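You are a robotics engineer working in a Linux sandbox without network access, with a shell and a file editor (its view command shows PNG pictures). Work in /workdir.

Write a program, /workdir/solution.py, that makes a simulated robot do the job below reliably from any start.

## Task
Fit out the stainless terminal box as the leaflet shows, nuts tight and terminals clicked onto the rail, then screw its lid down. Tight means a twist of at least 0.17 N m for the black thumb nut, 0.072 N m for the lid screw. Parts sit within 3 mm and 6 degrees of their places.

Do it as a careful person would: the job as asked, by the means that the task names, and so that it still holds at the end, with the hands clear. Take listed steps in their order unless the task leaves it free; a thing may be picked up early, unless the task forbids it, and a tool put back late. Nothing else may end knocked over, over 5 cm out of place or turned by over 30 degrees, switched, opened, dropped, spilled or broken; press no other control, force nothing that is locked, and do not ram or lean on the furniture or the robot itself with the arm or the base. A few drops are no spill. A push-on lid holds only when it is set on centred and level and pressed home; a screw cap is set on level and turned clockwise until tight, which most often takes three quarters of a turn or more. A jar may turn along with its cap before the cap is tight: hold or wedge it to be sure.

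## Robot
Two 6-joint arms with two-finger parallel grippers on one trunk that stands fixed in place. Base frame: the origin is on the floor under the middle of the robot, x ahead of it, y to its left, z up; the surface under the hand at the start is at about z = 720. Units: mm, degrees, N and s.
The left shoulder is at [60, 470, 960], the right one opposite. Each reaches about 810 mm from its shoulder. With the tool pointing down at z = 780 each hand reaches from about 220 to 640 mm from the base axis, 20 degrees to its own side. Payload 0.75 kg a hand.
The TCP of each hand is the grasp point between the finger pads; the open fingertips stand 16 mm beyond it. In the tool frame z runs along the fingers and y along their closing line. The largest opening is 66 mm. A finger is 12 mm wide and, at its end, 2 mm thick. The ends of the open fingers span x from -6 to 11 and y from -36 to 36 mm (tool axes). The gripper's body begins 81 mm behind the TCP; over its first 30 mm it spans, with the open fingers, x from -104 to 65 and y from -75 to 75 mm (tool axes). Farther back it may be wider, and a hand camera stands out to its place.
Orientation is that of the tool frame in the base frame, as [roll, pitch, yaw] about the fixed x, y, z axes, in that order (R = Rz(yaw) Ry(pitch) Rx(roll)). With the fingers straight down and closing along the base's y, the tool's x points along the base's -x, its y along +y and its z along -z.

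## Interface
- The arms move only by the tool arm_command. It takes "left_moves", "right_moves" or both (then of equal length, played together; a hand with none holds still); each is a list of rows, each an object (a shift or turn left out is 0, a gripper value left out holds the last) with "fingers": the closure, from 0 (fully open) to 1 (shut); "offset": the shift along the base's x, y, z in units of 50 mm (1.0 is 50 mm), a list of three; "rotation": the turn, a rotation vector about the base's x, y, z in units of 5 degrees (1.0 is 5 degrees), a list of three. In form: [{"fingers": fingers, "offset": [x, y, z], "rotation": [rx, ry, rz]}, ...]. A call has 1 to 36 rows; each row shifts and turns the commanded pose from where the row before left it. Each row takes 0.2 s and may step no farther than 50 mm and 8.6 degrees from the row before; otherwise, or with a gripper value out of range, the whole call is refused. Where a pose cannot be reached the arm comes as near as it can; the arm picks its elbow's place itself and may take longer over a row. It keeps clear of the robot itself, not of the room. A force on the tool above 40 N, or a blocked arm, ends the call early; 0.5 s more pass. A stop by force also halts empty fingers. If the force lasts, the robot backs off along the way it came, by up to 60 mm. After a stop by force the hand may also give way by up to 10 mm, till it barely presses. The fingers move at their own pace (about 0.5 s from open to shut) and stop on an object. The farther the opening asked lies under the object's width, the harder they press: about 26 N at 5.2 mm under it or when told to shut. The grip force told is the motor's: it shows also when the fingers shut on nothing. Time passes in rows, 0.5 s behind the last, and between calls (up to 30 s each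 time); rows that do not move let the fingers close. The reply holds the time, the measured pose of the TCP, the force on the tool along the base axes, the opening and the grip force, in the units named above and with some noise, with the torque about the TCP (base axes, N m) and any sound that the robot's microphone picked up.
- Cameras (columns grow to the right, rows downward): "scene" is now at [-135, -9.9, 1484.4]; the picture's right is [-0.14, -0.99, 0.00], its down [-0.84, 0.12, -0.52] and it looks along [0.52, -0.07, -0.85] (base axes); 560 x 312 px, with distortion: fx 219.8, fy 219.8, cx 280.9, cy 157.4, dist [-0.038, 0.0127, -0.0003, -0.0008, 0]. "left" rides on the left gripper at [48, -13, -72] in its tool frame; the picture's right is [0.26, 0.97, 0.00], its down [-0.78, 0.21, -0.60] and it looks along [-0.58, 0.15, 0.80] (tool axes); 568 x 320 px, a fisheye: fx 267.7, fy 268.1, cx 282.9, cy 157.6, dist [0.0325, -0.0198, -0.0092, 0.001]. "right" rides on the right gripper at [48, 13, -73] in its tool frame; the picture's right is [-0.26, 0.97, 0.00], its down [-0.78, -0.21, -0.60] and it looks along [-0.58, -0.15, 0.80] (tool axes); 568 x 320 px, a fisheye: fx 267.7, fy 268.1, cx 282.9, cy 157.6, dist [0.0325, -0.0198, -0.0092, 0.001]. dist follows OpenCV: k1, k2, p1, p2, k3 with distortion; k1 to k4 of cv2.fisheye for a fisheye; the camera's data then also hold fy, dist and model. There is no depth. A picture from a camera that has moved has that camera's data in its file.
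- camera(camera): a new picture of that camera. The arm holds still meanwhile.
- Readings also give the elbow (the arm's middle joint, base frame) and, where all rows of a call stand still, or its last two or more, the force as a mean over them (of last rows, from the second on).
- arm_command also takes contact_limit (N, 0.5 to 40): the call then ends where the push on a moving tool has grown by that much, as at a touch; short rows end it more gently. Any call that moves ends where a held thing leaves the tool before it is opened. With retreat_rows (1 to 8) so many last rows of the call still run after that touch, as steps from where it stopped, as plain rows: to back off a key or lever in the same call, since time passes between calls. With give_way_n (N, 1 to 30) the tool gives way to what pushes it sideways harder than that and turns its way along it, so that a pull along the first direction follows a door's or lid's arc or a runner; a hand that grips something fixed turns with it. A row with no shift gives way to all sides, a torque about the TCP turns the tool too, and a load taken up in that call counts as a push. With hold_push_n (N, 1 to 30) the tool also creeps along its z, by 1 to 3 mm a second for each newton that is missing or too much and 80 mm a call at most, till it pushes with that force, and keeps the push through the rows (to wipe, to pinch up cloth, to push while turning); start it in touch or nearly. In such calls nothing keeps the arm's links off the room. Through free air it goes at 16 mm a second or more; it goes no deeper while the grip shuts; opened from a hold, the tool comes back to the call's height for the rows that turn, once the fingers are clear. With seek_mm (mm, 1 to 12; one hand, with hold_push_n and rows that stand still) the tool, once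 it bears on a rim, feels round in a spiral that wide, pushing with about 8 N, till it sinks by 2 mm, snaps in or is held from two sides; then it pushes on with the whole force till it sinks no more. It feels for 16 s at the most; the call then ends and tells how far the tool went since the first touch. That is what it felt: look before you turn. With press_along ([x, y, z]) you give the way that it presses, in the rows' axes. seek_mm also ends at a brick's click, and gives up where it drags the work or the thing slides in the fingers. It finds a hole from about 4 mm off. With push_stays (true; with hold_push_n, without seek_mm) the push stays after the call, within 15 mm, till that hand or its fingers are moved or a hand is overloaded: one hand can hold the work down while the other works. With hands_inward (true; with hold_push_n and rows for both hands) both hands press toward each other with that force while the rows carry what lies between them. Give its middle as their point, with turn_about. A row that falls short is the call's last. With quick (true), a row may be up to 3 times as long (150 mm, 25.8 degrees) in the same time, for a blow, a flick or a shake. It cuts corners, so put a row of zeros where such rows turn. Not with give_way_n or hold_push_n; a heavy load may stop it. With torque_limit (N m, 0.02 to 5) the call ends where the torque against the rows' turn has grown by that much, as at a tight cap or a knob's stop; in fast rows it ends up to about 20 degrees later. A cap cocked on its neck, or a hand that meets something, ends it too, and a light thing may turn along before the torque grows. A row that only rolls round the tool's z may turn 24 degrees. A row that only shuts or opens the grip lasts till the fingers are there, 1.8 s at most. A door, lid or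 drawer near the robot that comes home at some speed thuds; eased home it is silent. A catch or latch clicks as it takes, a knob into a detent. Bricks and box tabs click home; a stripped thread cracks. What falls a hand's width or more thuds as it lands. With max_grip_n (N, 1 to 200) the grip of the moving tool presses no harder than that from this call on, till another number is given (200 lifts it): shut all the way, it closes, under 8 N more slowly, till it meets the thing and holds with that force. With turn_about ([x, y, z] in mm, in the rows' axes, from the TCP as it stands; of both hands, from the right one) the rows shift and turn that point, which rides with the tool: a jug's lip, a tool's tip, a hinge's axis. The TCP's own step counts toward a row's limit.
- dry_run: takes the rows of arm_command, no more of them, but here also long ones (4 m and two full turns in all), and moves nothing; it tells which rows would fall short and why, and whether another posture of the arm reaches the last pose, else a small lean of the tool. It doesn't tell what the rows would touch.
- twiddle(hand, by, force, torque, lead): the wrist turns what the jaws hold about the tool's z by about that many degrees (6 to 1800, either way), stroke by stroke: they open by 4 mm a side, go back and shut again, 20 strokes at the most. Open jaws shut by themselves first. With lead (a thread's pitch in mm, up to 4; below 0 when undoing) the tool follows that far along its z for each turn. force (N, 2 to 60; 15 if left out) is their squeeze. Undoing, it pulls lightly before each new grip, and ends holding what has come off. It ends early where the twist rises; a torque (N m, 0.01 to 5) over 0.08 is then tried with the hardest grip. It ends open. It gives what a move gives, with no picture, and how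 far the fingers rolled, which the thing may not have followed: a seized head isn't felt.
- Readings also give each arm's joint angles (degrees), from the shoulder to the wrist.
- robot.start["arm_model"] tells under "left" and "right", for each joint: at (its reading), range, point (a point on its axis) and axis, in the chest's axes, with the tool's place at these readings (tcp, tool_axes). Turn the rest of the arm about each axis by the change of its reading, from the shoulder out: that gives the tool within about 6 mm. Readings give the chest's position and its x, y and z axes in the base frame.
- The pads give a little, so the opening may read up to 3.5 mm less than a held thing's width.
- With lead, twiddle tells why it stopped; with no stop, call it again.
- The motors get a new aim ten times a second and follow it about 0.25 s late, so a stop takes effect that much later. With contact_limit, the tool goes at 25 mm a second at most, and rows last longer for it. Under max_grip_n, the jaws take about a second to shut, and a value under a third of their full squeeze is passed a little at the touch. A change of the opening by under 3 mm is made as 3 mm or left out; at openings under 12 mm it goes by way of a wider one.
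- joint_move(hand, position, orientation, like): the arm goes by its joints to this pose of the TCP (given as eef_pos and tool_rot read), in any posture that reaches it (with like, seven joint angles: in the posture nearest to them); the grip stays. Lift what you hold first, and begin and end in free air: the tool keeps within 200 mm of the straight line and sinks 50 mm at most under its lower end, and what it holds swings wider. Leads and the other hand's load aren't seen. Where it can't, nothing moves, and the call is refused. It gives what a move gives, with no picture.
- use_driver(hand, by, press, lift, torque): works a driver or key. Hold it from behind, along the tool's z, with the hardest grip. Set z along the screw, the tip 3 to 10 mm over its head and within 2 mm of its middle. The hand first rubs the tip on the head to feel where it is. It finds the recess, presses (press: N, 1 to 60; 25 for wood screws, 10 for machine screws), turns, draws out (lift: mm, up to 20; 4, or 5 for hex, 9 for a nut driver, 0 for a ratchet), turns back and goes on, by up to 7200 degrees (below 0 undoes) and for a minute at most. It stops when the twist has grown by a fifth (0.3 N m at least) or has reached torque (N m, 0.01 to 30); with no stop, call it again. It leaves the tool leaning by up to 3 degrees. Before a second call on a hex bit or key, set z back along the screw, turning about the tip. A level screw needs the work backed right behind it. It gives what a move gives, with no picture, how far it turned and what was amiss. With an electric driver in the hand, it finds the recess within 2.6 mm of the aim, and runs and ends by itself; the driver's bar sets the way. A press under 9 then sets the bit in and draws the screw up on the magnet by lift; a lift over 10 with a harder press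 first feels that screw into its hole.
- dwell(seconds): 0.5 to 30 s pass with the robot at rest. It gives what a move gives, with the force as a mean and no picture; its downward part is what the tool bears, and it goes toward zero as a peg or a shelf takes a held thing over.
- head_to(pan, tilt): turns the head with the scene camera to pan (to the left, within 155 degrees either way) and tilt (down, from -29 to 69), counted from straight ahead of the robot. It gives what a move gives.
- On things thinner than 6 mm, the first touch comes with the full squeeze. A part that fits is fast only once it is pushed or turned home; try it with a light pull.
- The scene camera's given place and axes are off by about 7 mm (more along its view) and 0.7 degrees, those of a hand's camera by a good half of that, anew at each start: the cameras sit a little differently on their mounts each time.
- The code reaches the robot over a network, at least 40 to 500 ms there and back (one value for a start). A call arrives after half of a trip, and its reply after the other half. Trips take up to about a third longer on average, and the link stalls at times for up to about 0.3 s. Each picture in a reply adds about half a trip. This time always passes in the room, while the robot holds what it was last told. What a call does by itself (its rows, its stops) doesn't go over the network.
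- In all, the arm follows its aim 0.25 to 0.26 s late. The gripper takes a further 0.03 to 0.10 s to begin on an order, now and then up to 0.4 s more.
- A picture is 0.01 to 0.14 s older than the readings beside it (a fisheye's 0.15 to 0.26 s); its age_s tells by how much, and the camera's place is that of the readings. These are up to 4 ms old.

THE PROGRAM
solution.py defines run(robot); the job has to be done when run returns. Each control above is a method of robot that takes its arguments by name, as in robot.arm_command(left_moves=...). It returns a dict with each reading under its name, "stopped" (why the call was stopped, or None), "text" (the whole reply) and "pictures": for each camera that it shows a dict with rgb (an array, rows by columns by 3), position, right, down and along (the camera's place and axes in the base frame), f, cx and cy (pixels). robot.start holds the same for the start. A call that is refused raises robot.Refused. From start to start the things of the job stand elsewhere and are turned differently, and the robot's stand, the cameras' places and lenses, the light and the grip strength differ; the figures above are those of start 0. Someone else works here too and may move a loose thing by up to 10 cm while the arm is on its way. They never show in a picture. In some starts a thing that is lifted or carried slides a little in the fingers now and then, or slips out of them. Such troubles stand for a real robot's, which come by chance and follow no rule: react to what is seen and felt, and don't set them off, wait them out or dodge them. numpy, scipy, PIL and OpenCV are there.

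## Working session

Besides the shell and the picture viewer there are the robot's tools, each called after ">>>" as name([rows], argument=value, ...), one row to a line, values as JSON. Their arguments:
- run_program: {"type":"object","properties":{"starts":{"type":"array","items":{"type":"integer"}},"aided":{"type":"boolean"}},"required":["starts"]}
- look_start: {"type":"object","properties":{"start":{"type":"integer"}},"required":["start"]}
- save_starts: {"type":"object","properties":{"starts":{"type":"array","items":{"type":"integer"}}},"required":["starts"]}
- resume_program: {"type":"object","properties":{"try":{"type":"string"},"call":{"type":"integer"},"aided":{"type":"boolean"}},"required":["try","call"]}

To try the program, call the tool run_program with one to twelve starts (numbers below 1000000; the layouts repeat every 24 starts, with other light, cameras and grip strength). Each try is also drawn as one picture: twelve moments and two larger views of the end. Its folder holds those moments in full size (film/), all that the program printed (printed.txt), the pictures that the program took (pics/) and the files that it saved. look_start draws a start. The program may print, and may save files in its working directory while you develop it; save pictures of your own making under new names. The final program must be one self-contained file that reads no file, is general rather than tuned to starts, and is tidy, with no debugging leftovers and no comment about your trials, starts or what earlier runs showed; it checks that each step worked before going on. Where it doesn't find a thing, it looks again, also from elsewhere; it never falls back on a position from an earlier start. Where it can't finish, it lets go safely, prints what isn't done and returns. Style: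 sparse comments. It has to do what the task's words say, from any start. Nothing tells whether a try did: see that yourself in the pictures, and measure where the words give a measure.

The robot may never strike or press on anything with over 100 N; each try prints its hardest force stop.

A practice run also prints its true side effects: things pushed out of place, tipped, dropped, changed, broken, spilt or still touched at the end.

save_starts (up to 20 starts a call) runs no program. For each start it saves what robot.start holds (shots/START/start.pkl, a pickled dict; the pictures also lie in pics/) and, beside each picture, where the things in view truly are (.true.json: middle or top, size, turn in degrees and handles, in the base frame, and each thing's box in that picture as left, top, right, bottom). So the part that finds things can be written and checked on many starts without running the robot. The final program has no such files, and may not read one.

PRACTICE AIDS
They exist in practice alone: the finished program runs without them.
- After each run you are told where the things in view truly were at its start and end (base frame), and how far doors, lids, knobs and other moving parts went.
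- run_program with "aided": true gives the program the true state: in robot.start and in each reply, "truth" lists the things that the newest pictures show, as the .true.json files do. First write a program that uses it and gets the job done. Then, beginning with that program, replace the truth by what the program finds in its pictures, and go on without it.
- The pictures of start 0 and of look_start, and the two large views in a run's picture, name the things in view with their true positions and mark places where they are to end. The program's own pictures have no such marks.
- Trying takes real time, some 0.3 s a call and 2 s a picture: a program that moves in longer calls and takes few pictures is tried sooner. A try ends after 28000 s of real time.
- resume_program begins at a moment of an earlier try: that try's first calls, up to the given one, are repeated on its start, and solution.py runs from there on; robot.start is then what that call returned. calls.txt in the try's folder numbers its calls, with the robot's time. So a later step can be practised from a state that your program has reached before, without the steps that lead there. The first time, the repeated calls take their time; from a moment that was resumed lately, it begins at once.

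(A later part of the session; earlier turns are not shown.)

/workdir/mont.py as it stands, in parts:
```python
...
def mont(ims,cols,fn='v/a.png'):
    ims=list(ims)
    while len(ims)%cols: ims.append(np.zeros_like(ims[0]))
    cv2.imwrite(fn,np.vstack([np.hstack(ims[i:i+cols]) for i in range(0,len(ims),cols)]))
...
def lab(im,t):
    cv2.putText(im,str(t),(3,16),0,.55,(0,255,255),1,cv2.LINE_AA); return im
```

```bash
cd /workdir && cat src/h_plan.py
```

```text
# ---------------------------------------------------------------- room for the hand

def lattice(x0, x1, y0, y1, z0, z1, step=22):
    """Points on the surface of a block."""
    lines = [np.linspace(a, b, int(np.ceil((b - a) / step)) + 1) for a, b in ((x0, x1), (y0, y1), (z0, z1))]
    P = np.stack(np.meshgrid(*lines), -1).reshape(-1, 3)
    return P[((P == (x0, y0, z0)) | (P == (x1, y1, z1))).any(1)]


def hand_points():
    """Points of the shut hand, how each moves as it opens, and its class: tip, finger or body."""
    (blade, _), (root, _) = finger_solids()
    rings = [(1 - f) * blade[:4] + f * blade[4:8] for f in (0, 0.1, 0.2, 0.32, 0.45, 0.6, 0.8, 1)]
    rings = [np.r_[r, (r[[0, 2]] + r[[1, 3]]) / 2] for r in rings]
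    finger = np.concatenate(rings + [root[4:], (root[:4] + root[[4, 10, 11, 5]]) / 2])
    grade = (np.arange(len(finger)) >= 30).astype(int)
    body = np.concatenate([lattice(-28, 16, -75, 75, -98, -76), lattice(38, 66, -28, 28, -92, -62, 30),
                           lattice(-113, -65, -21, 21, -140, -95, 24), lattice(-62, 30, -30, 30, -190, -100, 46)])
    return (np.r_[finger, finger * (1, -1, 1), body], np.repeat([0.5, -0.5, 0], [len(finger), len(finger), len(body)]),
            np.r_[grade, grade, np.full(len(body), 2)])


def bench_top(box, step, margin):
    """A grid of points on the bench, to which the box is bolted."""
    x, y = np.meshgrid(np.arange(BENCH[0] + margin, BENCH[1] - margin, step), np.arange(BENCH[2] + margin, BENCH[3] - margin, step))
    return apply(box, np.c_[x.ravel(), y.ravel(), 0 * x.ravel()])


def on_bench(box, P, margin):
    x, y, _ = np.moveaxis(apply(inv(box), P), -1, 0)
    return (x > BENCH[0] + margin) & (x < BENCH[1] - margin) & (y > BENCH[2] + margin) & (y < BENCH[3] - margin)


class Terrain:
    """Heights of all that stands on the bench, widened by several margins."""

    CORNER, SIZE, RADII = np.array([-60, -850]), np.array([1000, 1600]), (2, 5, 10, 18, 30, 55)
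    POINTS, SLIDE, CLASS = hand_points()
    # for tips, fingers and body: which widening, and how far above it
    TIGHT, ROOMY, WIDE = ((0, 1, 2), (-1, 1, 5)), ((1, 2, 3), (-1, 4, 14)), ((3, 3, 4), (18, 18, 22))

    def __init__(self, things, box):
        self.box = box.pose()
        shapes = [(apply(t.pose(), s.points), t.kind.margin) for t in things for s in t.model.solids]
        self.maps = np.zeros((len(self.RADII), *self.SIZE), np.uint8)
        for P, margin in sorted(shapes + [(s.points, 0) for s in TRUNK.solids], key=lambda s: s[0][:, 2].max()):
            outline = cv2.convexHull((P[:, :2] - self.CORNER)[:, ::-1].round().astype(np.int32))
            top = int(np.clip(P[:, 2].max() - TABLE + 0.5, 0, 255))
            for heights, radius in zip(self.maps, self.RADII):
                cv2.fillConvexPoly(heights, outline, top)
                cv2.polylines(heights, [outline], True, top, 2 * (radius + margin))

    def above(self, P, level):
        cell = np.clip((P[..., :2] - self.CORNER + 0.5).astype(np.int32), 0, self.SIZE - 1)
        return P[..., 2] - TABLE - self.maps[level, cell[..., 0], cell[..., 1]]

    def free(self, arm, q, opening, *margins):
        """For each set of margins, which postures leave the hand and forearm that much room."""
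        T = arm.poses(q).astype(np.float32)
        P = self.POINTS.astype(np.float32) @ np.swapaxes(T[:, :3, :3], 1, 2) + T[:, None, :3, 3]
        P += (np.reshape(opening, (-1, 1)) * self.SLIDE).astype(np.float32)[..., None] * T[:, None, :3, 1]
        joints = chain(q + arm.joints.offset)[2]
        forearm = apply(arm.base.pose(), np.linspace(joints[:, 2], joints[:, 3], 8, axis=1))
        clear = ((self.above(forearm, 4) > 45) & (self.above(forearm, 5) > 18)).all(1)
        return [clear & (self.above(P, np.take(levels, self.CLASS)) > np.take(heights, self.CLASS)).all(1) for levels, heights in margins]

    def passable(self, arm, path, margins):
        path = np.asarray(path)
        if not np.isfinite(path).all() or not self.free(arm, path, max(arm.width, arm.opening), margins)[0].all():
            return False
        if arm.held is None or margins is self.TIGHT:
            return True
        T = arm.poses(path) @ arm.held.local
        P = np.r_[arm.held.model.corners, arm.held.model.P[::4]]
        return (self.above(P @ np.swapaxes(T[:, :3, :3], 1, 2) + T[:, None, :3, 3], margins[0][1]) > margins[1][1] + 2).all()

    def rate(self, arm, tools, opening, lean_cost=0.7, roll=0.2):
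        """How awkward each tool pose is for the arm; inf where it cannot be taken."""
        shape, tools = tools.shape[:-2], tools.reshape(-1, 4, 4)
        cost = np.full(len(tools), np.inf)
        k = np.flatnonzero((np.abs(tools[:, 2, 1]) < roll) & (tools[:, 2, 2] < -0.5))
        q = arm.solve(tools[k])
        ok = within_range(q)
        k, q = k[ok], q[ok]
        tight, roomy = self.free(arm, q, np.broadcast_to(opening, shape).ravel()[k], self.TIGHT, self.ROOMY)
        lean = np.degrees(np.arccos(np.minimum(-tools[k, 2, 2], 1))) / 30
        cost[k] = np.where(tight, 3.0 * ~roomy + strain(q) + lean_cost * lean ** 2 * np.where(tools[k, 2, 0] < 0, 1.6, 1), np.inf)
        return cost.reshape(shape)

    def spots(self, kind, count=9, apart=65):
        """Free places on the table, spread out, where a part may be set down."""
        room = ndimage.distance_transform_edt(self.maps[0, ::5, ::5] == 0) * 5
        least = np.sort(np.ptp(kind.model.corners, axis=0))[1] / 2 + 14
        P = bench_top(self.box, 10, 50)[:, :2].astype(int)
        P = P[(P[:, 0] > 230) & (P[:, 0] < 620)]
        room = room[tuple(((P - self.CORNER) // 5).T)]
        worth = np.where(room > least, np.minimum(room - least, 50) - 0.12 * np.abs(P[:, 1]) - 0.1 * np.abs(P[:, 0] - 300), -np.inf)
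        found = []
        while len(found) < count and np.isfinite(worth.max()):
            found.append(P[worth.argmax()])
            worth[np.linalg.norm(P - found[-1], axis=1) < apart] = -np.inf
        return found

    def vacant(self, kind, poses, level):
        """Which poses put a part on the bench and clear of all else."""
        P = np.r_[kind.model.corners, kind.model.P[::3]] @ np.swapaxes(poses[:, :3, :3], 1, 2) + poses[:, None, :3, 3]
        return ((self.above(P * (1, 1, 0), level) == -TABLE) & on_bench(self.box, P, -15)).all(1)

    def stages(self, kind, *spacing):
        """Poses in which the part could wait on the table."""
        poses = np.array([shift(x, y, TABLE) @ spin(z=yaw) @ rest for x, y in self.spots(kind, *spacing)
                          for rest in kind.rests[:2 if kind is TERMINAL else 1]
                          for yaw in range(0, 360, 15 if kind.mass > 0.05 else 30)]).reshape(-1, 4, 4)
        return poses[self.vacant(kind, poses, 2)]


def strain(q):
    """Grows as a posture nears the joints' limits, a straight elbow or a straight wrist."""
    low, high = JOINT_LOW + (10, 10, 16, 25, 14, 25), JOINT_HIGH - (10, 8, 10, 25, 8, 25)
    return (np.maximum(low - q, 0) + np.maximum(q - high, 0)) @ (0.1, 0.2, 0.13, 0.08, 0.12, 0.08)


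def downward(yaw, roll, lean):
    """Orientations of the tool, reckoned from straight down."""
    return Rotation.from_euler("ZXY", np.c_[yaw, roll, lean], degrees=True).as_matrix() @ turn((0, 180, 0))


def tools_at(places, R, point=TIP):
    """Tool poses with these orientations that put a point of the tool at these places."""
    T = np.tile(np.eye(4), (len(R), 1, 1))
    T[:, :3, :3], T[:, :3, 3] = R, places - (R @ np.asarray(point)[..., None])[..., 0]
    return T


def eased(a, b, pace=1.0):
    """Joint path from a to b, one posture for each row."""
    T = forward(np.linspace(a, b, 5))
    length = sum(np.linalg.norm(gap(v, u).reshape(2, 3), axis=1) for u, v in zip(T, T[1:]))
    n = int((length / (40, 7)).max() / pace) + 2
    speed = np.minimum(np.minimum(np.arange(n), np.arange(n)[::-1]) * 0.6 + 0.4, 1)
    return a + np.outer(np.cumsum(speed) / speed.sum(), b - a)


def ladder(arm, q, drift=0 * EZ):
    """Postures that lift the hand from q, as straight as the arm's reach lets it."""
    rungs, T = [q], arm.poses(q)
    for height in (20, 45, 75, 110, 150, 200, 260):
        U = pose(height * EZ + min(height, 150) * drift) @ T
        wrist = U[:3, 3] - HAND * U[:3, 2] - arm.base.pose()[:3, 3]
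        U[:2, 3] -= unit(wrist[:2]) * max(0, np.hypot(*wrist[:2]) - np.sqrt(max(601 ** 2 - wrist[2] ** 2, 0)))
        r = arm.solve(U)
        rungs.append(r if within_range(r, 4) and np.abs(r - rungs[-1]).max() < 35 else rungs[-1] - (0, 5, 0, 0, 0, 0))
    return rungs + [np.r_[q[0], arm.home[1:5], q[5]]]


def exits(terrain, arm, q, drift, margins):
    """The ways up from a posture that end with so much room."""
    rungs, ways = ladder(arm, q, drift), []
    for i, rung in enumerate(rungs):
        if i > (1 if drift.any() else 2) and not terrain.passable(arm, np.linspace(rungs[i - 1], rung, 6)[1:], Terrain.TIGHT):
            break
        if terrain.passable(arm, [rung], margins):
            ways.append(rungs[:i + 1])
    return ways


def route(terrain, arm, goal):
    """A joint path that rises, crosses over everything with room to spare and comes down."""
    slants = [turn((0, 0, a)) @ EX * slope for slope in (0.35, 0.9) for a in range(0, 360, 45)]
    for drifts, margins in product(([0 * EZ], [0 * EZ] + slants), (Terrain.WIDE, Terrain.ROOMY)):
        ends = [[way for drift in drifts for way in exits(terrain, arm, q, drift, margins)] for q in (arm.q, goal)]
        pairs = sorted(product(*ends), key=lambda pair: sum((len(way) - 1) ** 1.5 for way in pair))
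        for up, down in pairs[::len(pairs) // 200 + 1]:
            if terrain.passable(arm, np.r_[[up[-1]], eased(up[-1], down[-1], 0.3)], margins):
                return climb(up) + list(eased(up[-1], down[-1], 0.7 if arm.load > 0.1 else 1)) + climb(down[::-1])
    raise Trouble("no free way for the arm")


def climb(rungs):
    return [q for a, b in zip(rungs, rungs[1:]) for q in np.linspace(a, b, 3)[1:]]


# ---------------------------------------------------------------- which hand takes a part, how, and where to

REGRASP = 5.0


class Move:
    """One carry: the arm, its grasp, the twin under which the part is taken, and where it goes."""

    def __init__(self, cost, arm, grasp, twin, place, final):
        self.cost, self.arm, self.grasp, self.twin, self.place, self.final = cost, arm, grasp, twin, place, final


def rating(terrain, arms, poses, grasps, lean_cost=0.7, spare=11):
    """Cost of holding a part in each pose (rows) with each arm and grasp (columns)."""
    tools, opening = np.array([g.tool for g in grasps]), np.array([min(g.opening, g.width + spare) for g in grasps])
    extra = np.array([g.cost / 2 for g in grasps])
    return np.concatenate([terrain.rate(a, poses[:, None] @ tools, opening, lean_cost) + extra for a in arms], 1).astype(np.float32)


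def endings(terrain, arms, kind, goals, spare=11):
    """Cost of fitting a part in each goal pose, with each arm and grasp."""
    ends = rating(terrain, arms, np.array(goals), kind.grasps, 2.5, spare)
    ends[:, np.tile([not g.final for g in kind.grasps], len(arms))] = np.inf
    return ends


def plan(terrain, arms, thing, ends, grasps=None):
    """The first of the cheapest series of carries that brings a part to one of the endings."""
    kind, grasps, here = thing.kind, grasps or thing.kind.grasps, thing.pose()
    starts = rating(terrain, arms, here @ np.array(kind.twins), grasps)
    starts += min(thing.failures, 3) * np.random.default_rng(thing.failures).uniform(0, 2, starts.shape[1])
    total, stages = starts.min(0) + ends, None
    for enough, spacing in ((REGRASP, (9, 65)), (np.inf, (40, 25))):
        if total.min() < enough or not np.isfinite(starts.min()):
            break
        stages = terrain.stages(kind, *spacing)
        held = rating(terrain, arms, stages, grasps)
        left = (held + ends.min(0)).min(1, initial=np.inf) + REGRASP
        for _ in range(2):
            left = np.minimum(left, (held + (held + left[:, None]).min(0, initial=np.inf)).min(1, initial=np.inf) + REGRASP)
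        left += np.linalg.norm(stages[:, :2, 3] - here[:2, 3], axis=1) / 400
        total = np.r_[starts.min(0) + ends, starts.min(0) + held + left[:, None]]
    place, column = np.unravel_index(total.argmin(), total.shape)
    final = place < len(ends)
    return Move(total[place, column], arms[column // len(grasps)], grasps[column % len(grasps)], kind.twins[starts[:, column].argmin()],
                place if final else stages[place - len(ends)], final)


def graspable(terrain, arms, kind, T):
    return rating(terrain, arms, T @ np.array(kind.twins), kind.grasps).min()


def body_pinches(thing, random, n):
    """Pinches round a part's middle: the tool with and without its roll, the part's pose once held, widths, openings, costs."""
    here, middle = thing.pose(), thing.middle()
    corners = apply(here, thing.model.corners) - middle
    height = np.ptp(corners[:, 2])
    yaw, roll, lean, aside, level = (random.uniform(-1, 1, (n, 5)) * (180, 30 * (height > 20), 55, 0.3, 0.15)).T
    line = downward(yaw, 0 * roll, lean)[:, :, 1]
    width = 2 * np.abs(line @ corners.T).max(1)
    skew = np.degrees(np.arccos(np.minimum(np.abs(line @ np.hstack([(here @ t)[:3, :3] for t in thing.kind.twins])).max(1), 1)))
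    tips = middle + np.outer(level * height, EZ) + np.cross(line, EZ) * thing.model.radius * aside[:, None]
    cost = np.where(width < 60, skew / 5 + np.abs(roll) / 8 + 8 * np.abs(aside) + 5 * level, np.inf)
    return [tools_at(tips, downward(yaw, r, lean)) for r in (roll, 0 * roll)], np.tile(here, (n, 1, 1)), width, np.minimum(width + 11, 65), cost


def head_pinches(screw, random, n):
    """The same for a lying screw, whose head is pinched right on the table and turns square as the fingers shut."""
    here = screw.pose()
    head = np.r_[apply(here, 2 * EZ)[:2], TABLE + 0.3]
    skew, roll, lean = (random.uniform(-1, 1, (n, 3)) * (50, 30, 56)).T
    yaw = heading(here[:3, 2]) + skew + 180 * random.integers(2, size=n)
    opening = 6 + 2 * np.maximum(4.5, 7 * np.tan(np.radians(np.abs(skew))) + 2 / np.cos(np.radians(skew)))
    tools = []
    for R in (downward(yaw, roll, lean), downward(yaw, 0 * roll, lean)):
        corner = TIP - 5 * np.outer(np.clip(3 * R[:, 2, 0], -1, 1), EX)
        tools.append(tools_at(head + np.outer((opening / 2 + 1) * np.abs(R[:, 2, 1]) + 1.7 * (np.abs(lean) < 20) * np.abs(R[:, 2, 0]), EZ), R, corner))
    return tools, tools_at(head, rotations(2, skew), head) @ here, np.full(n, 8), opening, np.abs(skew) / 10 + np.abs(roll) / 4


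def plan_skew(terrain, arms, thing, random, n=12000):
    """A pinch from any side, good enough to carry a small part into the open."""
    (approaches, tools), held, width, opening, cost = (head_pinches if thing.kind is SCREW else body_pinches)(thing, random, n)
    here, middle = thing.pose(), thing.middle()
    stages = np.array([shift(*p) @ spin(z=a) @ shift(*-middle[:2]) @ here for p in terrain.spots(thing.kind) for a in range(0, 360, 30)])
    best = Move(np.inf, *[None] * 5)
    for arm in arms if len(stages) else ():
        start = cost + terrain.rate(arm, approaches, opening, roll=0.6)
        k = np.argsort(start)[:40]
        grasps = [Grasp(inv(held[i]) @ tools[i], width[i], 0, False, inv(here) @ approaches[i], opening[i]) for i in k]
        total = start[k] + rating(terrain, [arm], stages, grasps) + np.arange(len(stages))[:, None] // 12 / 3
        place, column = np.unravel_index(total.argmin(), total.shape)
        best = min(best, Move(total.min(), arm, grasps[column], np.eye(4), stages[place], False), key=lambda m: m.cost)
    return best


def plan_sweeps(terrain, later, arms, thing):
    """Ways along the table by which a terminal on end can push a small part to where it is later easy to take."""
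    here, middle, sweeps = thing.pose(), thing.middle() * (1, 1, 0), []
    for angle, length in product(range(0, 360, 10), (45, 80, 120, 170)):
        way = turn((0, 0, angle)) @ EX * length
        behind = 11 - ((apply(here, thing.model.corners) - middle) @ unit(way)).min()
        starts = [pose(middle + TABLE * EZ) @ spin(z=angle) @ shift(x=-behind) @ spin(z=a) @ TERMINAL.rests[3] for a in (0, 180)]
        if all(terrain.vacant(kind, np.array([pose(way * f) @ T for f in np.linspace(0, 1, length // 6)]), 0).all()
               for kind, T in ((TERMINAL, starts[0]), (thing.kind, here))):
            ends = [pose(middle + way * (1 - 8 / length)) @ spin(z=a) @ pose(-middle) @ here for a in ((0, 90, 180, 270) if thing.kind is SCREW else (0,))]
            worth = np.mean([min(25, graspable(later, arms, thing.kind, T)) for T in ends])
            sweeps += [(worth + length / 50, T, way) for T in starts if worth < 20]
    return sorted(sweeps, key=lambda s: s[0])[:60]


def plan_drag(terrain, arms, thing, random, n=100000):
    """Cost, arm, tool pose and way with which the shut fingers, pressing on a part, slide it to a better place."""
    here, middle, kind = thing.pose(), thing.middle(), thing.kind
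    ways = np.array([turn((0, 0, a)) @ EX * length for length in (35, 70, 110) for a in range(0, 360, 15)])
    ways = ways[[terrain.vacant(kind, np.array([pose(way * f) @ here for f in np.linspace(0.2, 1, 9)]), 0).all() for way in ways]]
    value = [min(20, graspable(terrain, arms, kind, pose(way) @ here)) + np.linalg.norm(way) / 60
             + min(np.linalg.norm(middle + way - a.shoulder) for a in arms) / 30
             - terrain.above((middle + way) * (1, 1, 0), 5) / 15 for way in ways]
    spot = middle + random.uniform(-1, 1, (n, 3)) * (1, 1, 0) * 0.6 * thing.model.radius
    sky = apply(inv(here), middle + 1e5 * EZ)
    tops = [1e5 * (1 - np.minimum(thing.model.entry(sky, apply(inv(here), spot + d) - sky), 2)) for d in 5 * np.r_[np.eye(2, 3), -np.eye(2, 3)]]
    flat = (np.ptp(tops, axis=0) < 1) & (tops[0] > -1e3)
    spot = (spot + np.outer(tops[0], EZ))[flat]
    if not len(spot):
        return np.inf, None, None, None
    R = downward(*(random.uniform(-1, 1, (len(spot), 3)) * (180, 40, 55)).T)
    tools = tools_at(spot, R, TIP - 5 * np.outer(np.sign(R[:, 2, 0]), EX))
    best = (np.inf, None, None, None)
    for arm in arms:
        start = terrain.rate(arm, tools, 0, roll=1) + 4 * np.linalg.norm((spot - middle)[:, :2], axis=1) / thing.model.radius
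        k = np.argsort(start)[:150]
        for i in np.argsort(value)[:20]:
            total = value[i] + start[k] + np.max([terrain.rate(arm, pose(ways[i] * f) @ tools[k], 0, roll=1) for f in (0.25, 0.5, 0.75, 1)], 0) / 2
            best = min(best, (total.min(), arm, tools[k[total.argmin()]], ways[i]), key=lambda b: b[0])
    return best


def free_stage(terrain, arm, thing):
    """The handiest place on the table for the part that the arm holds."""
    stages = terrain.stages(thing.kind)
    if not arm.grasp.square:
        stages = np.array([shift(*p, TABLE) @ spin(z=yaw) @ thing.kind.resting(thing.kind.nearest_rest(thing.pose())[:3, :3])
                           for p in terrain.spots(thing.kind) for yaw in range(0, 360, 30)]).reshape(-1, 4, 4)
    stages = (stages[:, None] @ np.array(thing.kind.twins)).reshape(-1, 4, 4)
    cost = rating(terrain, [arm], stages, [arm.grasp])[:, 0] + np.linalg.norm(stages[:, :2, 3] - thing.middle()[:2], axis=1) / 400
    if not np.isfinite(cost).any():
        raise Trouble(f"no room for the {thing}")
    return stages[cost.argmin()]


def best_stroke(terrain, arms, T, grasps, opening):
    """Cost, arm, grasp and the first and last yaw of the best clockwise stroke about the upright axis of T."""
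    frames, options = np.array([T @ spin(z=-3 * i) for i in range(120)]), []
    for arm in arms:
        for grasp in grasps:
            tools = frames @ grasp.tool
            cost, q = terrain.rate(arm, tools, opening), arm.solve(tools)
            cost[~(np.abs(q - np.roll(q, 1, 0)).max(1) < 11)] = np.inf
            for n in (60, 48, 40, 32, 24, 20, 16, 12, 10, 8, 6, 5, 4):
                mean = np.lib.stride_tricks.sliding_window_view(np.r_[cost, cost[:n]], n + 1).mean(1) / 2 + 50 / n + grasp.cost
                options.append((mean.min(), arm, grasp, -3 * mean.argmin(), -3 * (mean.argmin() + n)))
    return min(options, key=lambda o: o[0])
```

```bash
cd /workdir && n=$(grep -n "466 -4 812" runs/019_start35/log.txt | head -1 | cut -d: -f1); sed -n "$((n-12)),$((n+4))p" runs/019_start35/log.txt | cut -c1-200; echo; sed -n '/DONE fit_lid/,/DONE start_screw/p' runs/019_start35/log.txt | grep -v TRUE | sed -n '/GAUGE/,$p' | cut -c1-130 | grep -vE "settle|  line" | head -70
```

```text
308 729 PULL 0 [-7.8, 8.1, -3.7] 7.5 0.1
309 730 PULL 3 [-8.6, 7.8, -6.7] 7.5 0.9
310 732 PULL 6 [1.8, -1.2, -7.6] 7.5 1.3
311 733 PULL 9 [-2.1, 1.7, -9.5] 7.5 1.5
312 735 PULL 12 [12.4, -12.3, -9.0] 7.5 0.3
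313 736 PULL 15 [15.4, -14.7, -10.5] 7.5 0.7
314 738 PULL 18 [6.8, -6.0, -13.2] 7.5 1.5
315 739 PULL 21 [8.8, -9.5, -14.7] 7.5 1.9
316 740 PULL 24 [12.9, -15.2, -14.1] 7.5 7.9
317 742 PULL 27 [2.4, -3.9, -15.9] 7.2 9.6
318 743 PULL 30 [2.3, -4.8, -14.4] 7.2 18.7
319 745    jaws 15.0 -> 15.2 0.0N
322 748   TRUE nless lid [466 -4 812] y89 t3
322 748 PROBE end [] 0.1
322 748 TESTS OVER
322 748 STEP start_screw (108, -63)
322 748  PICK lid screw [475 -241 723] right cost 16.3 lean -3 w 8 final False square True

190 425   GAUGE [-4.1 -0.2 0.8 -1.0 -3.1 -0.5] like 0.9780801282032144 insert lean 35
191 435   go l [-26 51 59 -39 67 -82] [2.1 1.8 0.5 -0.1 -0.4 0.1]
192 435   look l 0.4s box 0.95/5/28 lid s 0.64/3/28 lid 0.95/3/179 rail 0.84/3/382 grey  0.94/0/81 inhand [-4.8 -0.2 0.6 -0.5 -3.4
196 439   look l 0.4s box 0.92/6/28 lid s 0.69/3/27 lid 0.89/4/150 rail 0.80/0/362 grey  0.90/1/68 inhand [-4.2 -0.2 0.9 -0.6 -2.7
199 444   lower to 8.0: True h 6.6 [0.5 0.8 6.6 0.8 -0.1 0.4]
201 447   lower to 0.0: True h -2.0 [0.3 0.7 -2.0 0.8 -0.1 0.2]
202 447   look l 0.5s lid 0.90/3/127 lid s 0.84/3/25 box 0.93/1/29 rail 0.73/3/302 thumb 0.99/2/27 grey  0.93/0/29 inhand [-4.5 -0
203 449    jaws 15.0 -> 14.8 0.1N
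204 451 DONE start_screw (-108, 63) lags [0.02 -0.02 0.05 0.02 0.06 -0.06] [-0.06 0.22 -0.23 0.05 -0.00 -0.35]
```

```bash
cd /workdir && grep -E "PROBE|STROKE|heard" runs/019_start35/log.txt | cut -c1-150 | head -30; grep -h -i "heard" runs/019_start*/log.txt | cut -c1-140 | sed 's/^[0-9]* [0-9]* *//' | sort | uniq -c; ls runs/019_start35/pics | sed -n '55,80p' | tr '\n' ' '; cat mont.py; sed -n 99,115p src/c_parts.py; sed -n 40,93p src/c_parts.py | cut -c1-190
```

```text
204 451  STROKE left cost 1.0 span 180 gcost 0.0 lean -10
208 458 PROBE start [] 0.1
215 476 PROBE free lim 0  turned 180 w 8.0 M 0.05 grip 31.4 [] 0.2
219 492 PROBE free lim 0  turned 180 w 8.0 M 0.13 grip 31.2 [] 0.0
226 510 PROBE free lim 0  turned 180 w 8.0 M 0.07 grip 31.1 [] 0.1
230 525 PROBE free lim 0  turned 180 w 8.0 M 0.1 grip 31.5 [] 0.0
234 540 PROBE free lim 0  turned 180 w 7.8 M 0.11 grip 30.8 [] 0.1
238 555 PROBE free lim 0  turned 180 w 7.8 M 0.05 grip 31.3 [] 0.0
243 579 PROBE slow lim 0.025  turned 130 w 7.8 M 0.09 grip 30.5 [] 0.1
252 594 PROBE slow lim 0.025 TORQUE turned 32 w 8.0 M -0.08 grip 30.9 [] 0.1
258 611 PROBE ladder lim 0.035 TORQUE turned 41 w 7.5 M -0.09 grip 30.7 [] 0.0
262 630 PROBE ladder lim 0.05  turned 60 w 7.5 M 0.04 grip 31.4 [] 0.1
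269 652 PROBE ladder lim 0.06  turned 60 w 7.5 M 0.05 grip 30.8 [] 0.1
276 666 PROBE plain lim 0  turned 90 w 7.5 M 0.15 grip 31.8 [] 0.1
283 679 PROBE plain lim 0  turned 90 w 7.5 M 0.11 grip 31.1 [] 0.0
290 693 PROBE press lim 0  turned 90 w 7.5 M 0.15 grip 31.1 [] 0.1
297 707 PROBE quick lim 0  turned 150 w 7.5 M 0.1 grip 30.7 [] 0.1
303 721 PROBE quicklim lim 0  turned 150 w 7.5 M 0.18 grip 30.5 [] 0.0
322 748 PROBE end [] 0.1
107_right.json 107_right.png 111_right.json 111_right.png 117_right.json 117_right.png 122_right.json 122_right.png 125_right.json 125_right.png 129_right.json 129_right.png 134_right.json 134_right.png 139_right.json 139_right.png 144_right.json 144_right.png 146_right.json 146_right.png 151_right.json 151_right.png 156_right.json 156_right.png 160_right.json 160_right.png import sys,pickle,cv2,numpy as np
def pics(log): return [(i,c,p) for i,(n,k,o) in enumerate(log) for c,p in o.get('pictures',{}).items()]
def mont(ims,cols,fn='v/a.png'):
    ims=list(ims)
    while len(ims)%cols: ims.append(np.zeros_like(ims[0]))
    cv2.imwrite(fn,np.vstack([np.hstack(ims[i:i+cols]) for i in range(0,len(ims),cols)]))
def bgr(p,flip=True):
    a=p['rgb'][...,::-1]
    return np.ascontiguousarray(a[::-1,::-1] if flip else a)
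def lab(im,t):
    cv2.putText(im,str(t),(3,16),0,.55,(0,255,255),1,cv2.LINE_AA); return im
PLATE = Kind(
    "mounting plate",
    Model([block(-94, 94, -50, 50, 0, 3), block(-35, 35, 33.7, 45.9, 3, 20)],
          [decal(circle(x, y, 3.5), 3) for x, y in STUDS] + [decal(rect(-58.8, 58.8, -40, -28), 3)], 3),
    grips=[grip((x, 39.8, 9), EY, 12, abs(x) / 10, leans=range(-45, 50, 5)) for x in (-20, 0, 20)],
    mass=0.15, spot=((0, -34, 3), 0), clarity=0.85)
RAIL = Kind(
    "rail", rail_model(),
    grips=[grip((x, 0, 8), EY, 35, abs(x) / 10, leans=range(-50, 55, 5)) for x in (-20, 0, 20)]
    + [grip((-60.5, 0, 18), EX, 3, 4, final=False, leans=range(-50, 55, 5))],
    mass=0.06, spot=((-60.5, 0, 29), 2), clarity=0.85)
LID = Kind(
    "lid",
    Model([block(-124, 124, -79, 79, 0, 10.5), block(-23, 23, -7.5, 7.5, 16, 35.6)],
          [decal(circle(x, y, 2.7), 10.5) for x, y in LID_HOLES] + [decal(rect(a * 35, a * 95.5, -52.2, 52.2), 10.5) for a in SIGNS], 4),
    twins=HALF_TURN, mass=0.3, clarity=0.85,
    grips=[grip((0, 0, 21), EY, 15, leans=range(-50, 55, 5)), grip((0, 0, 22), EX, 46, 1, leans=range(-50, 55, 5))])
        self.name, self.model, self.twins, self.mass = name, model, twins, mass
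        self.spot, self.margin, self.clarity = spot, margin, clarity
        self.rests = [self.resting(turn(r)) for r in rests]
        self.grasps = sum(grips, [])

    def resting(self, R):
        middle = R @ self.model.middle
        return pose((-middle[0], -middle[1], -(self.model.corners @ R[2]).min()), R)

    def nearest_rest(self, T):
        """The pose into which the part settles on the table from about T."""
        up = max(((rest @ twin)[2, :3] for rest in self.rests for twin in self.twins), key=lambda u: u @ T[2, :3])
        tilt = np.cross(T[:3, :3] @ up, EZ)
        R = turn(unit(tilt) * np.degrees(np.arccos(min(1, up @ T[2, :3])))) @ T[:3, :3]
        return shift(*apply(T, self.model.middle)[:2], TABLE) @ self.resting(R)


TIP = np.array([3.85, 0.0, 15.3])
BENCH = (-520, 600, -265, 290)
STUDS = [(-78, 0), (78, 0)]
LID_HOLES = [(-108, 63), (108, -63), (108, 63), (-108, -63)]
NOTCHES = (-45, 45)
BOX_TOP, POST_TOP, STUD_TOP, NOTCH_FLOOR = 73.5, 9.0, 30.0, 39.4
PLATE_TOP, RAIL_FLOOR, RAIL_TOP, LID_SEAT, LID_THICKNESS = 12.0, 13.5, 27.0, 66.0, 10.5
ROW = ["green", "grey", "grey", "grey", "blue", "blue", "red", "green", "white"]
ROW_PITCH = 13.0


def box_model():
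    solids = [block(-120, 120, -75, 75, 0, 2), block(-120, 120, 73.5, 75, 0, BOX_TOP),
              block(-120, 120, -75, -73.5, 0, NOTCH_FLOOR), block(-30, 30, -75, -73.5, NOTCH_FLOOR, BOX_TOP)]
    for a in SIGNS:
        solids += [block(a * 120, a * 118.5, -75, 75, 0, BOX_TOP), block(a * 60, a * 120, -75, -73.5, NOTCH_FLOOR, BOX_TOP),
                   cylinder(a * 78, 0, 3, POST_TOP, STUD_TOP, n=8), cylinder(a * 78, 0, 4.8, 2, POST_TOP, n=8)]
        for b in SIGNS:
            solids += [block(a * 99.3, a * 116.7, b * 54.3, b * 71.7, 60, BOX_TOP),
                       block(a * 121, a * 132.5, b * 45.4, b * 87.5, 0, 13.2), block(a * 90.4, a * 121, b * 76, b * 87.5, 0, 13.2)]
    return Model(solids, [decal(circle(x, y, 2.5, 12), BOX_TOP) for x, y in LID_HOLES], 3)


def rail_model():
    solids = [block(-92, 92, -11.6, 11.6, 0, 1.5), block(-62, -59, -17.2, 17.2, 15, 34)]
    for a in SIGNS:
        solids += [block(-92, 92, a * 11.6, a * 13.1, 0, 13.5), block(-92, 92, a * 11.6, a * 17.5, 13.5, 15)]
    return Model(solids, [decal(circle(x, y, 3.5), 1.5) for x, y in STUDS], 3)


def leaflet_model():
    up, back = np.array([0.53, 0.848]), np.array([2.0, 0.0])
    cuts = np.linspace(0, 297, 9)
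    return Model([prism([a * up, b * up, b * up + back, a * up + back], -210, 210, "xzy") for a, b in zip(cuts, cuts[1:])], step=12)


TRUNK = Model([block(-60, 182, -600, 600, 785, 835)] + [cylinder(60, 470 * a, 95, 835, 1000) for a in SIGNS], step=200)
```

```bash
cd /workdir && ls runs/019_start35/pics | grep -E "^(20[0-9]|3[0-3][0-9])_.*png" | tr '\n' ' '; python - <<'E'
import cv2,glob,numpy as np
from mont import *
fs=[f for f in sorted(glob.glob('runs/019_start35/pics/*.png')) if f.split('/')[-1][:3] in ('208','243','303','322')]
print(fs)
ims=[lab(cv2.resize(cv2.imread(f),None,fx=1.4,fy=1.4,interpolation=cv2.INTER_CUBIC),f.split('/')[-1]) for f in fs]
mont(ims,2)
E
```

```text
202_right.png 208_right.png 303_left.png 311_left.png 318_left.png 325_left.png 333_left.png ['runs/019_start35/pics/208_right.png', 'runs/019_start35/pics/243_left.png', 'runs/019_start35/pics/303_left.png']
```

View /workdir/v/a.png

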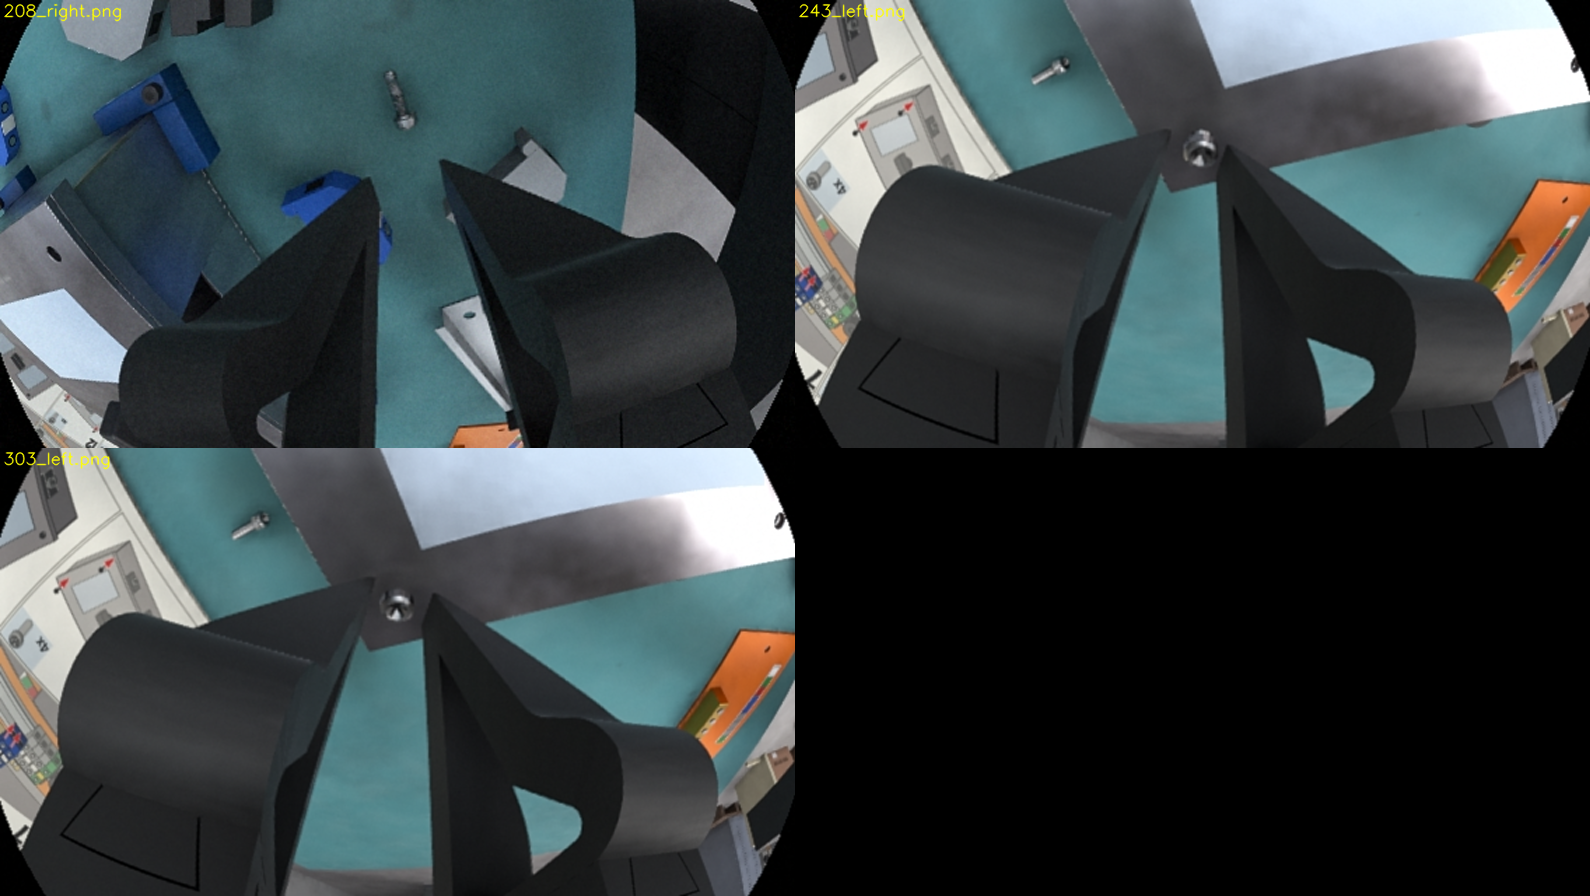

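```bash
cd /workdir && ls runs/019_start35/pics | grep png | tr '\n' ' ' | cut -c1-1500; grep -n camera runs/019_start35/calls.txt | awk '{print $1}' | cut -d: -f2 | tr '\n' ' '; ls runs/019_start35/film
```

```text
000_left.png 000_right.png 000_scene.png 008_scene.png 011_left.png 014_left.png 017_left.png 022_right.png 025_right.png 028_right.png 031_right.png 035_left.png 040_right.png 043_right.png 045_right.png 048_right.png 052_left.png 056_right.png 059_right.png 061_right.png 064_right.png 068_left.png 070_left.png 080_left.png 082_left.png 097_left.png 101_right.png 107_right.png 111_right.png 117_right.png 122_right.png 125_right.png 129_right.png 134_right.png 139_right.png 144_right.png 146_right.png 151_right.png 156_right.png 160_right.png 166_right.png 168_right.png 174_right.png 178_right.png 182_right.png 187_right.png 190_right.png 194_right.png 198_right.png 202_right.png 208_right.png 212_left.png 218_left.png 220_left.png 224_left.png 227_left.png 231_left.png 237_left.png 241_left.png 243_left.png 251_left.png 256_left.png 263_left.png 268_left.png 273_left.png 277_left.png 283_left.png 292_left.png 299_left.png 303_left.png 311_left.png 318_left.png 325_left.png 333_left.png 340_left.png 347_left.png 366_left.png 370_right.png 374_right.png 379_right.png 383_right.png 388_right.png 390_right.png 395_right.png 400_right.png 404_right.png 406_right.png 409_right.png 434_right.png 438_right.png 440_right.png 444_right.png 449_right.png 454_right.png 459_right.png 461_right.png 466_right.png 471_right.png 476_right.png 481_right.png 483_right.png 487_right.png 490_right.png 494_right.png 496_right.png 498_right.png 518_right.png 523_left.png 525_left.png 530_left.png 
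6 8 10 12 15 17 19 21 24 27 29 31 33 36 39 41 43 45 48 50 58 60 74 77 82 86 91 96 98 102 107 111 116 118 122 127 131 136 138 143 147 151 156 158 162 166 170 175 178 184 186 190 192 196 202 206 208 215 219 226 230 234 238 243 252 258 262 269 276 283 290 297 303 322 325 329 334 338 343 345 349 354 358 360 363 387 391 393 397 401 406 411 413 418 423 427 432 434 438 441 445 447 449 468 473 475 479 483 487 492 494 498 501 505 507 511 540 566 593 00_0s.png
01_35s.png
02_84s.png
03_141s.png
04_212s.png
05_307s.png
06_384s.png
07_540s.png
08_762s.png
09_944s.png
10_1104s.png
11_1230s.png
```

```bash
cd /workdir && python - <<'E'
import cv2,glob,numpy as np
from mont import *
fs=['runs/019_start35/pics/%s.png'%n for n in ('347_left','366_left')]
ims=[lab(cv2.resize(cv2.imread(f),None,fx=1.4,fy=1.4,interpolation=cv2.INTER_CUBIC),f.split('/')[-1]) for f in fs]
for n in ('08_762s','11_1230s'):
    im=cv2.imread(f'runs/019_start35/film/{n}.png'); print(im.shape); ims.append(lab(cv2.resize(im,ims[0].shape[1::-1],interpolation=cv2.INTER_CUBIC),n))
mont(ims,2)
E
```

```text
(400, 640, 3)
(400, 640, 3)
```

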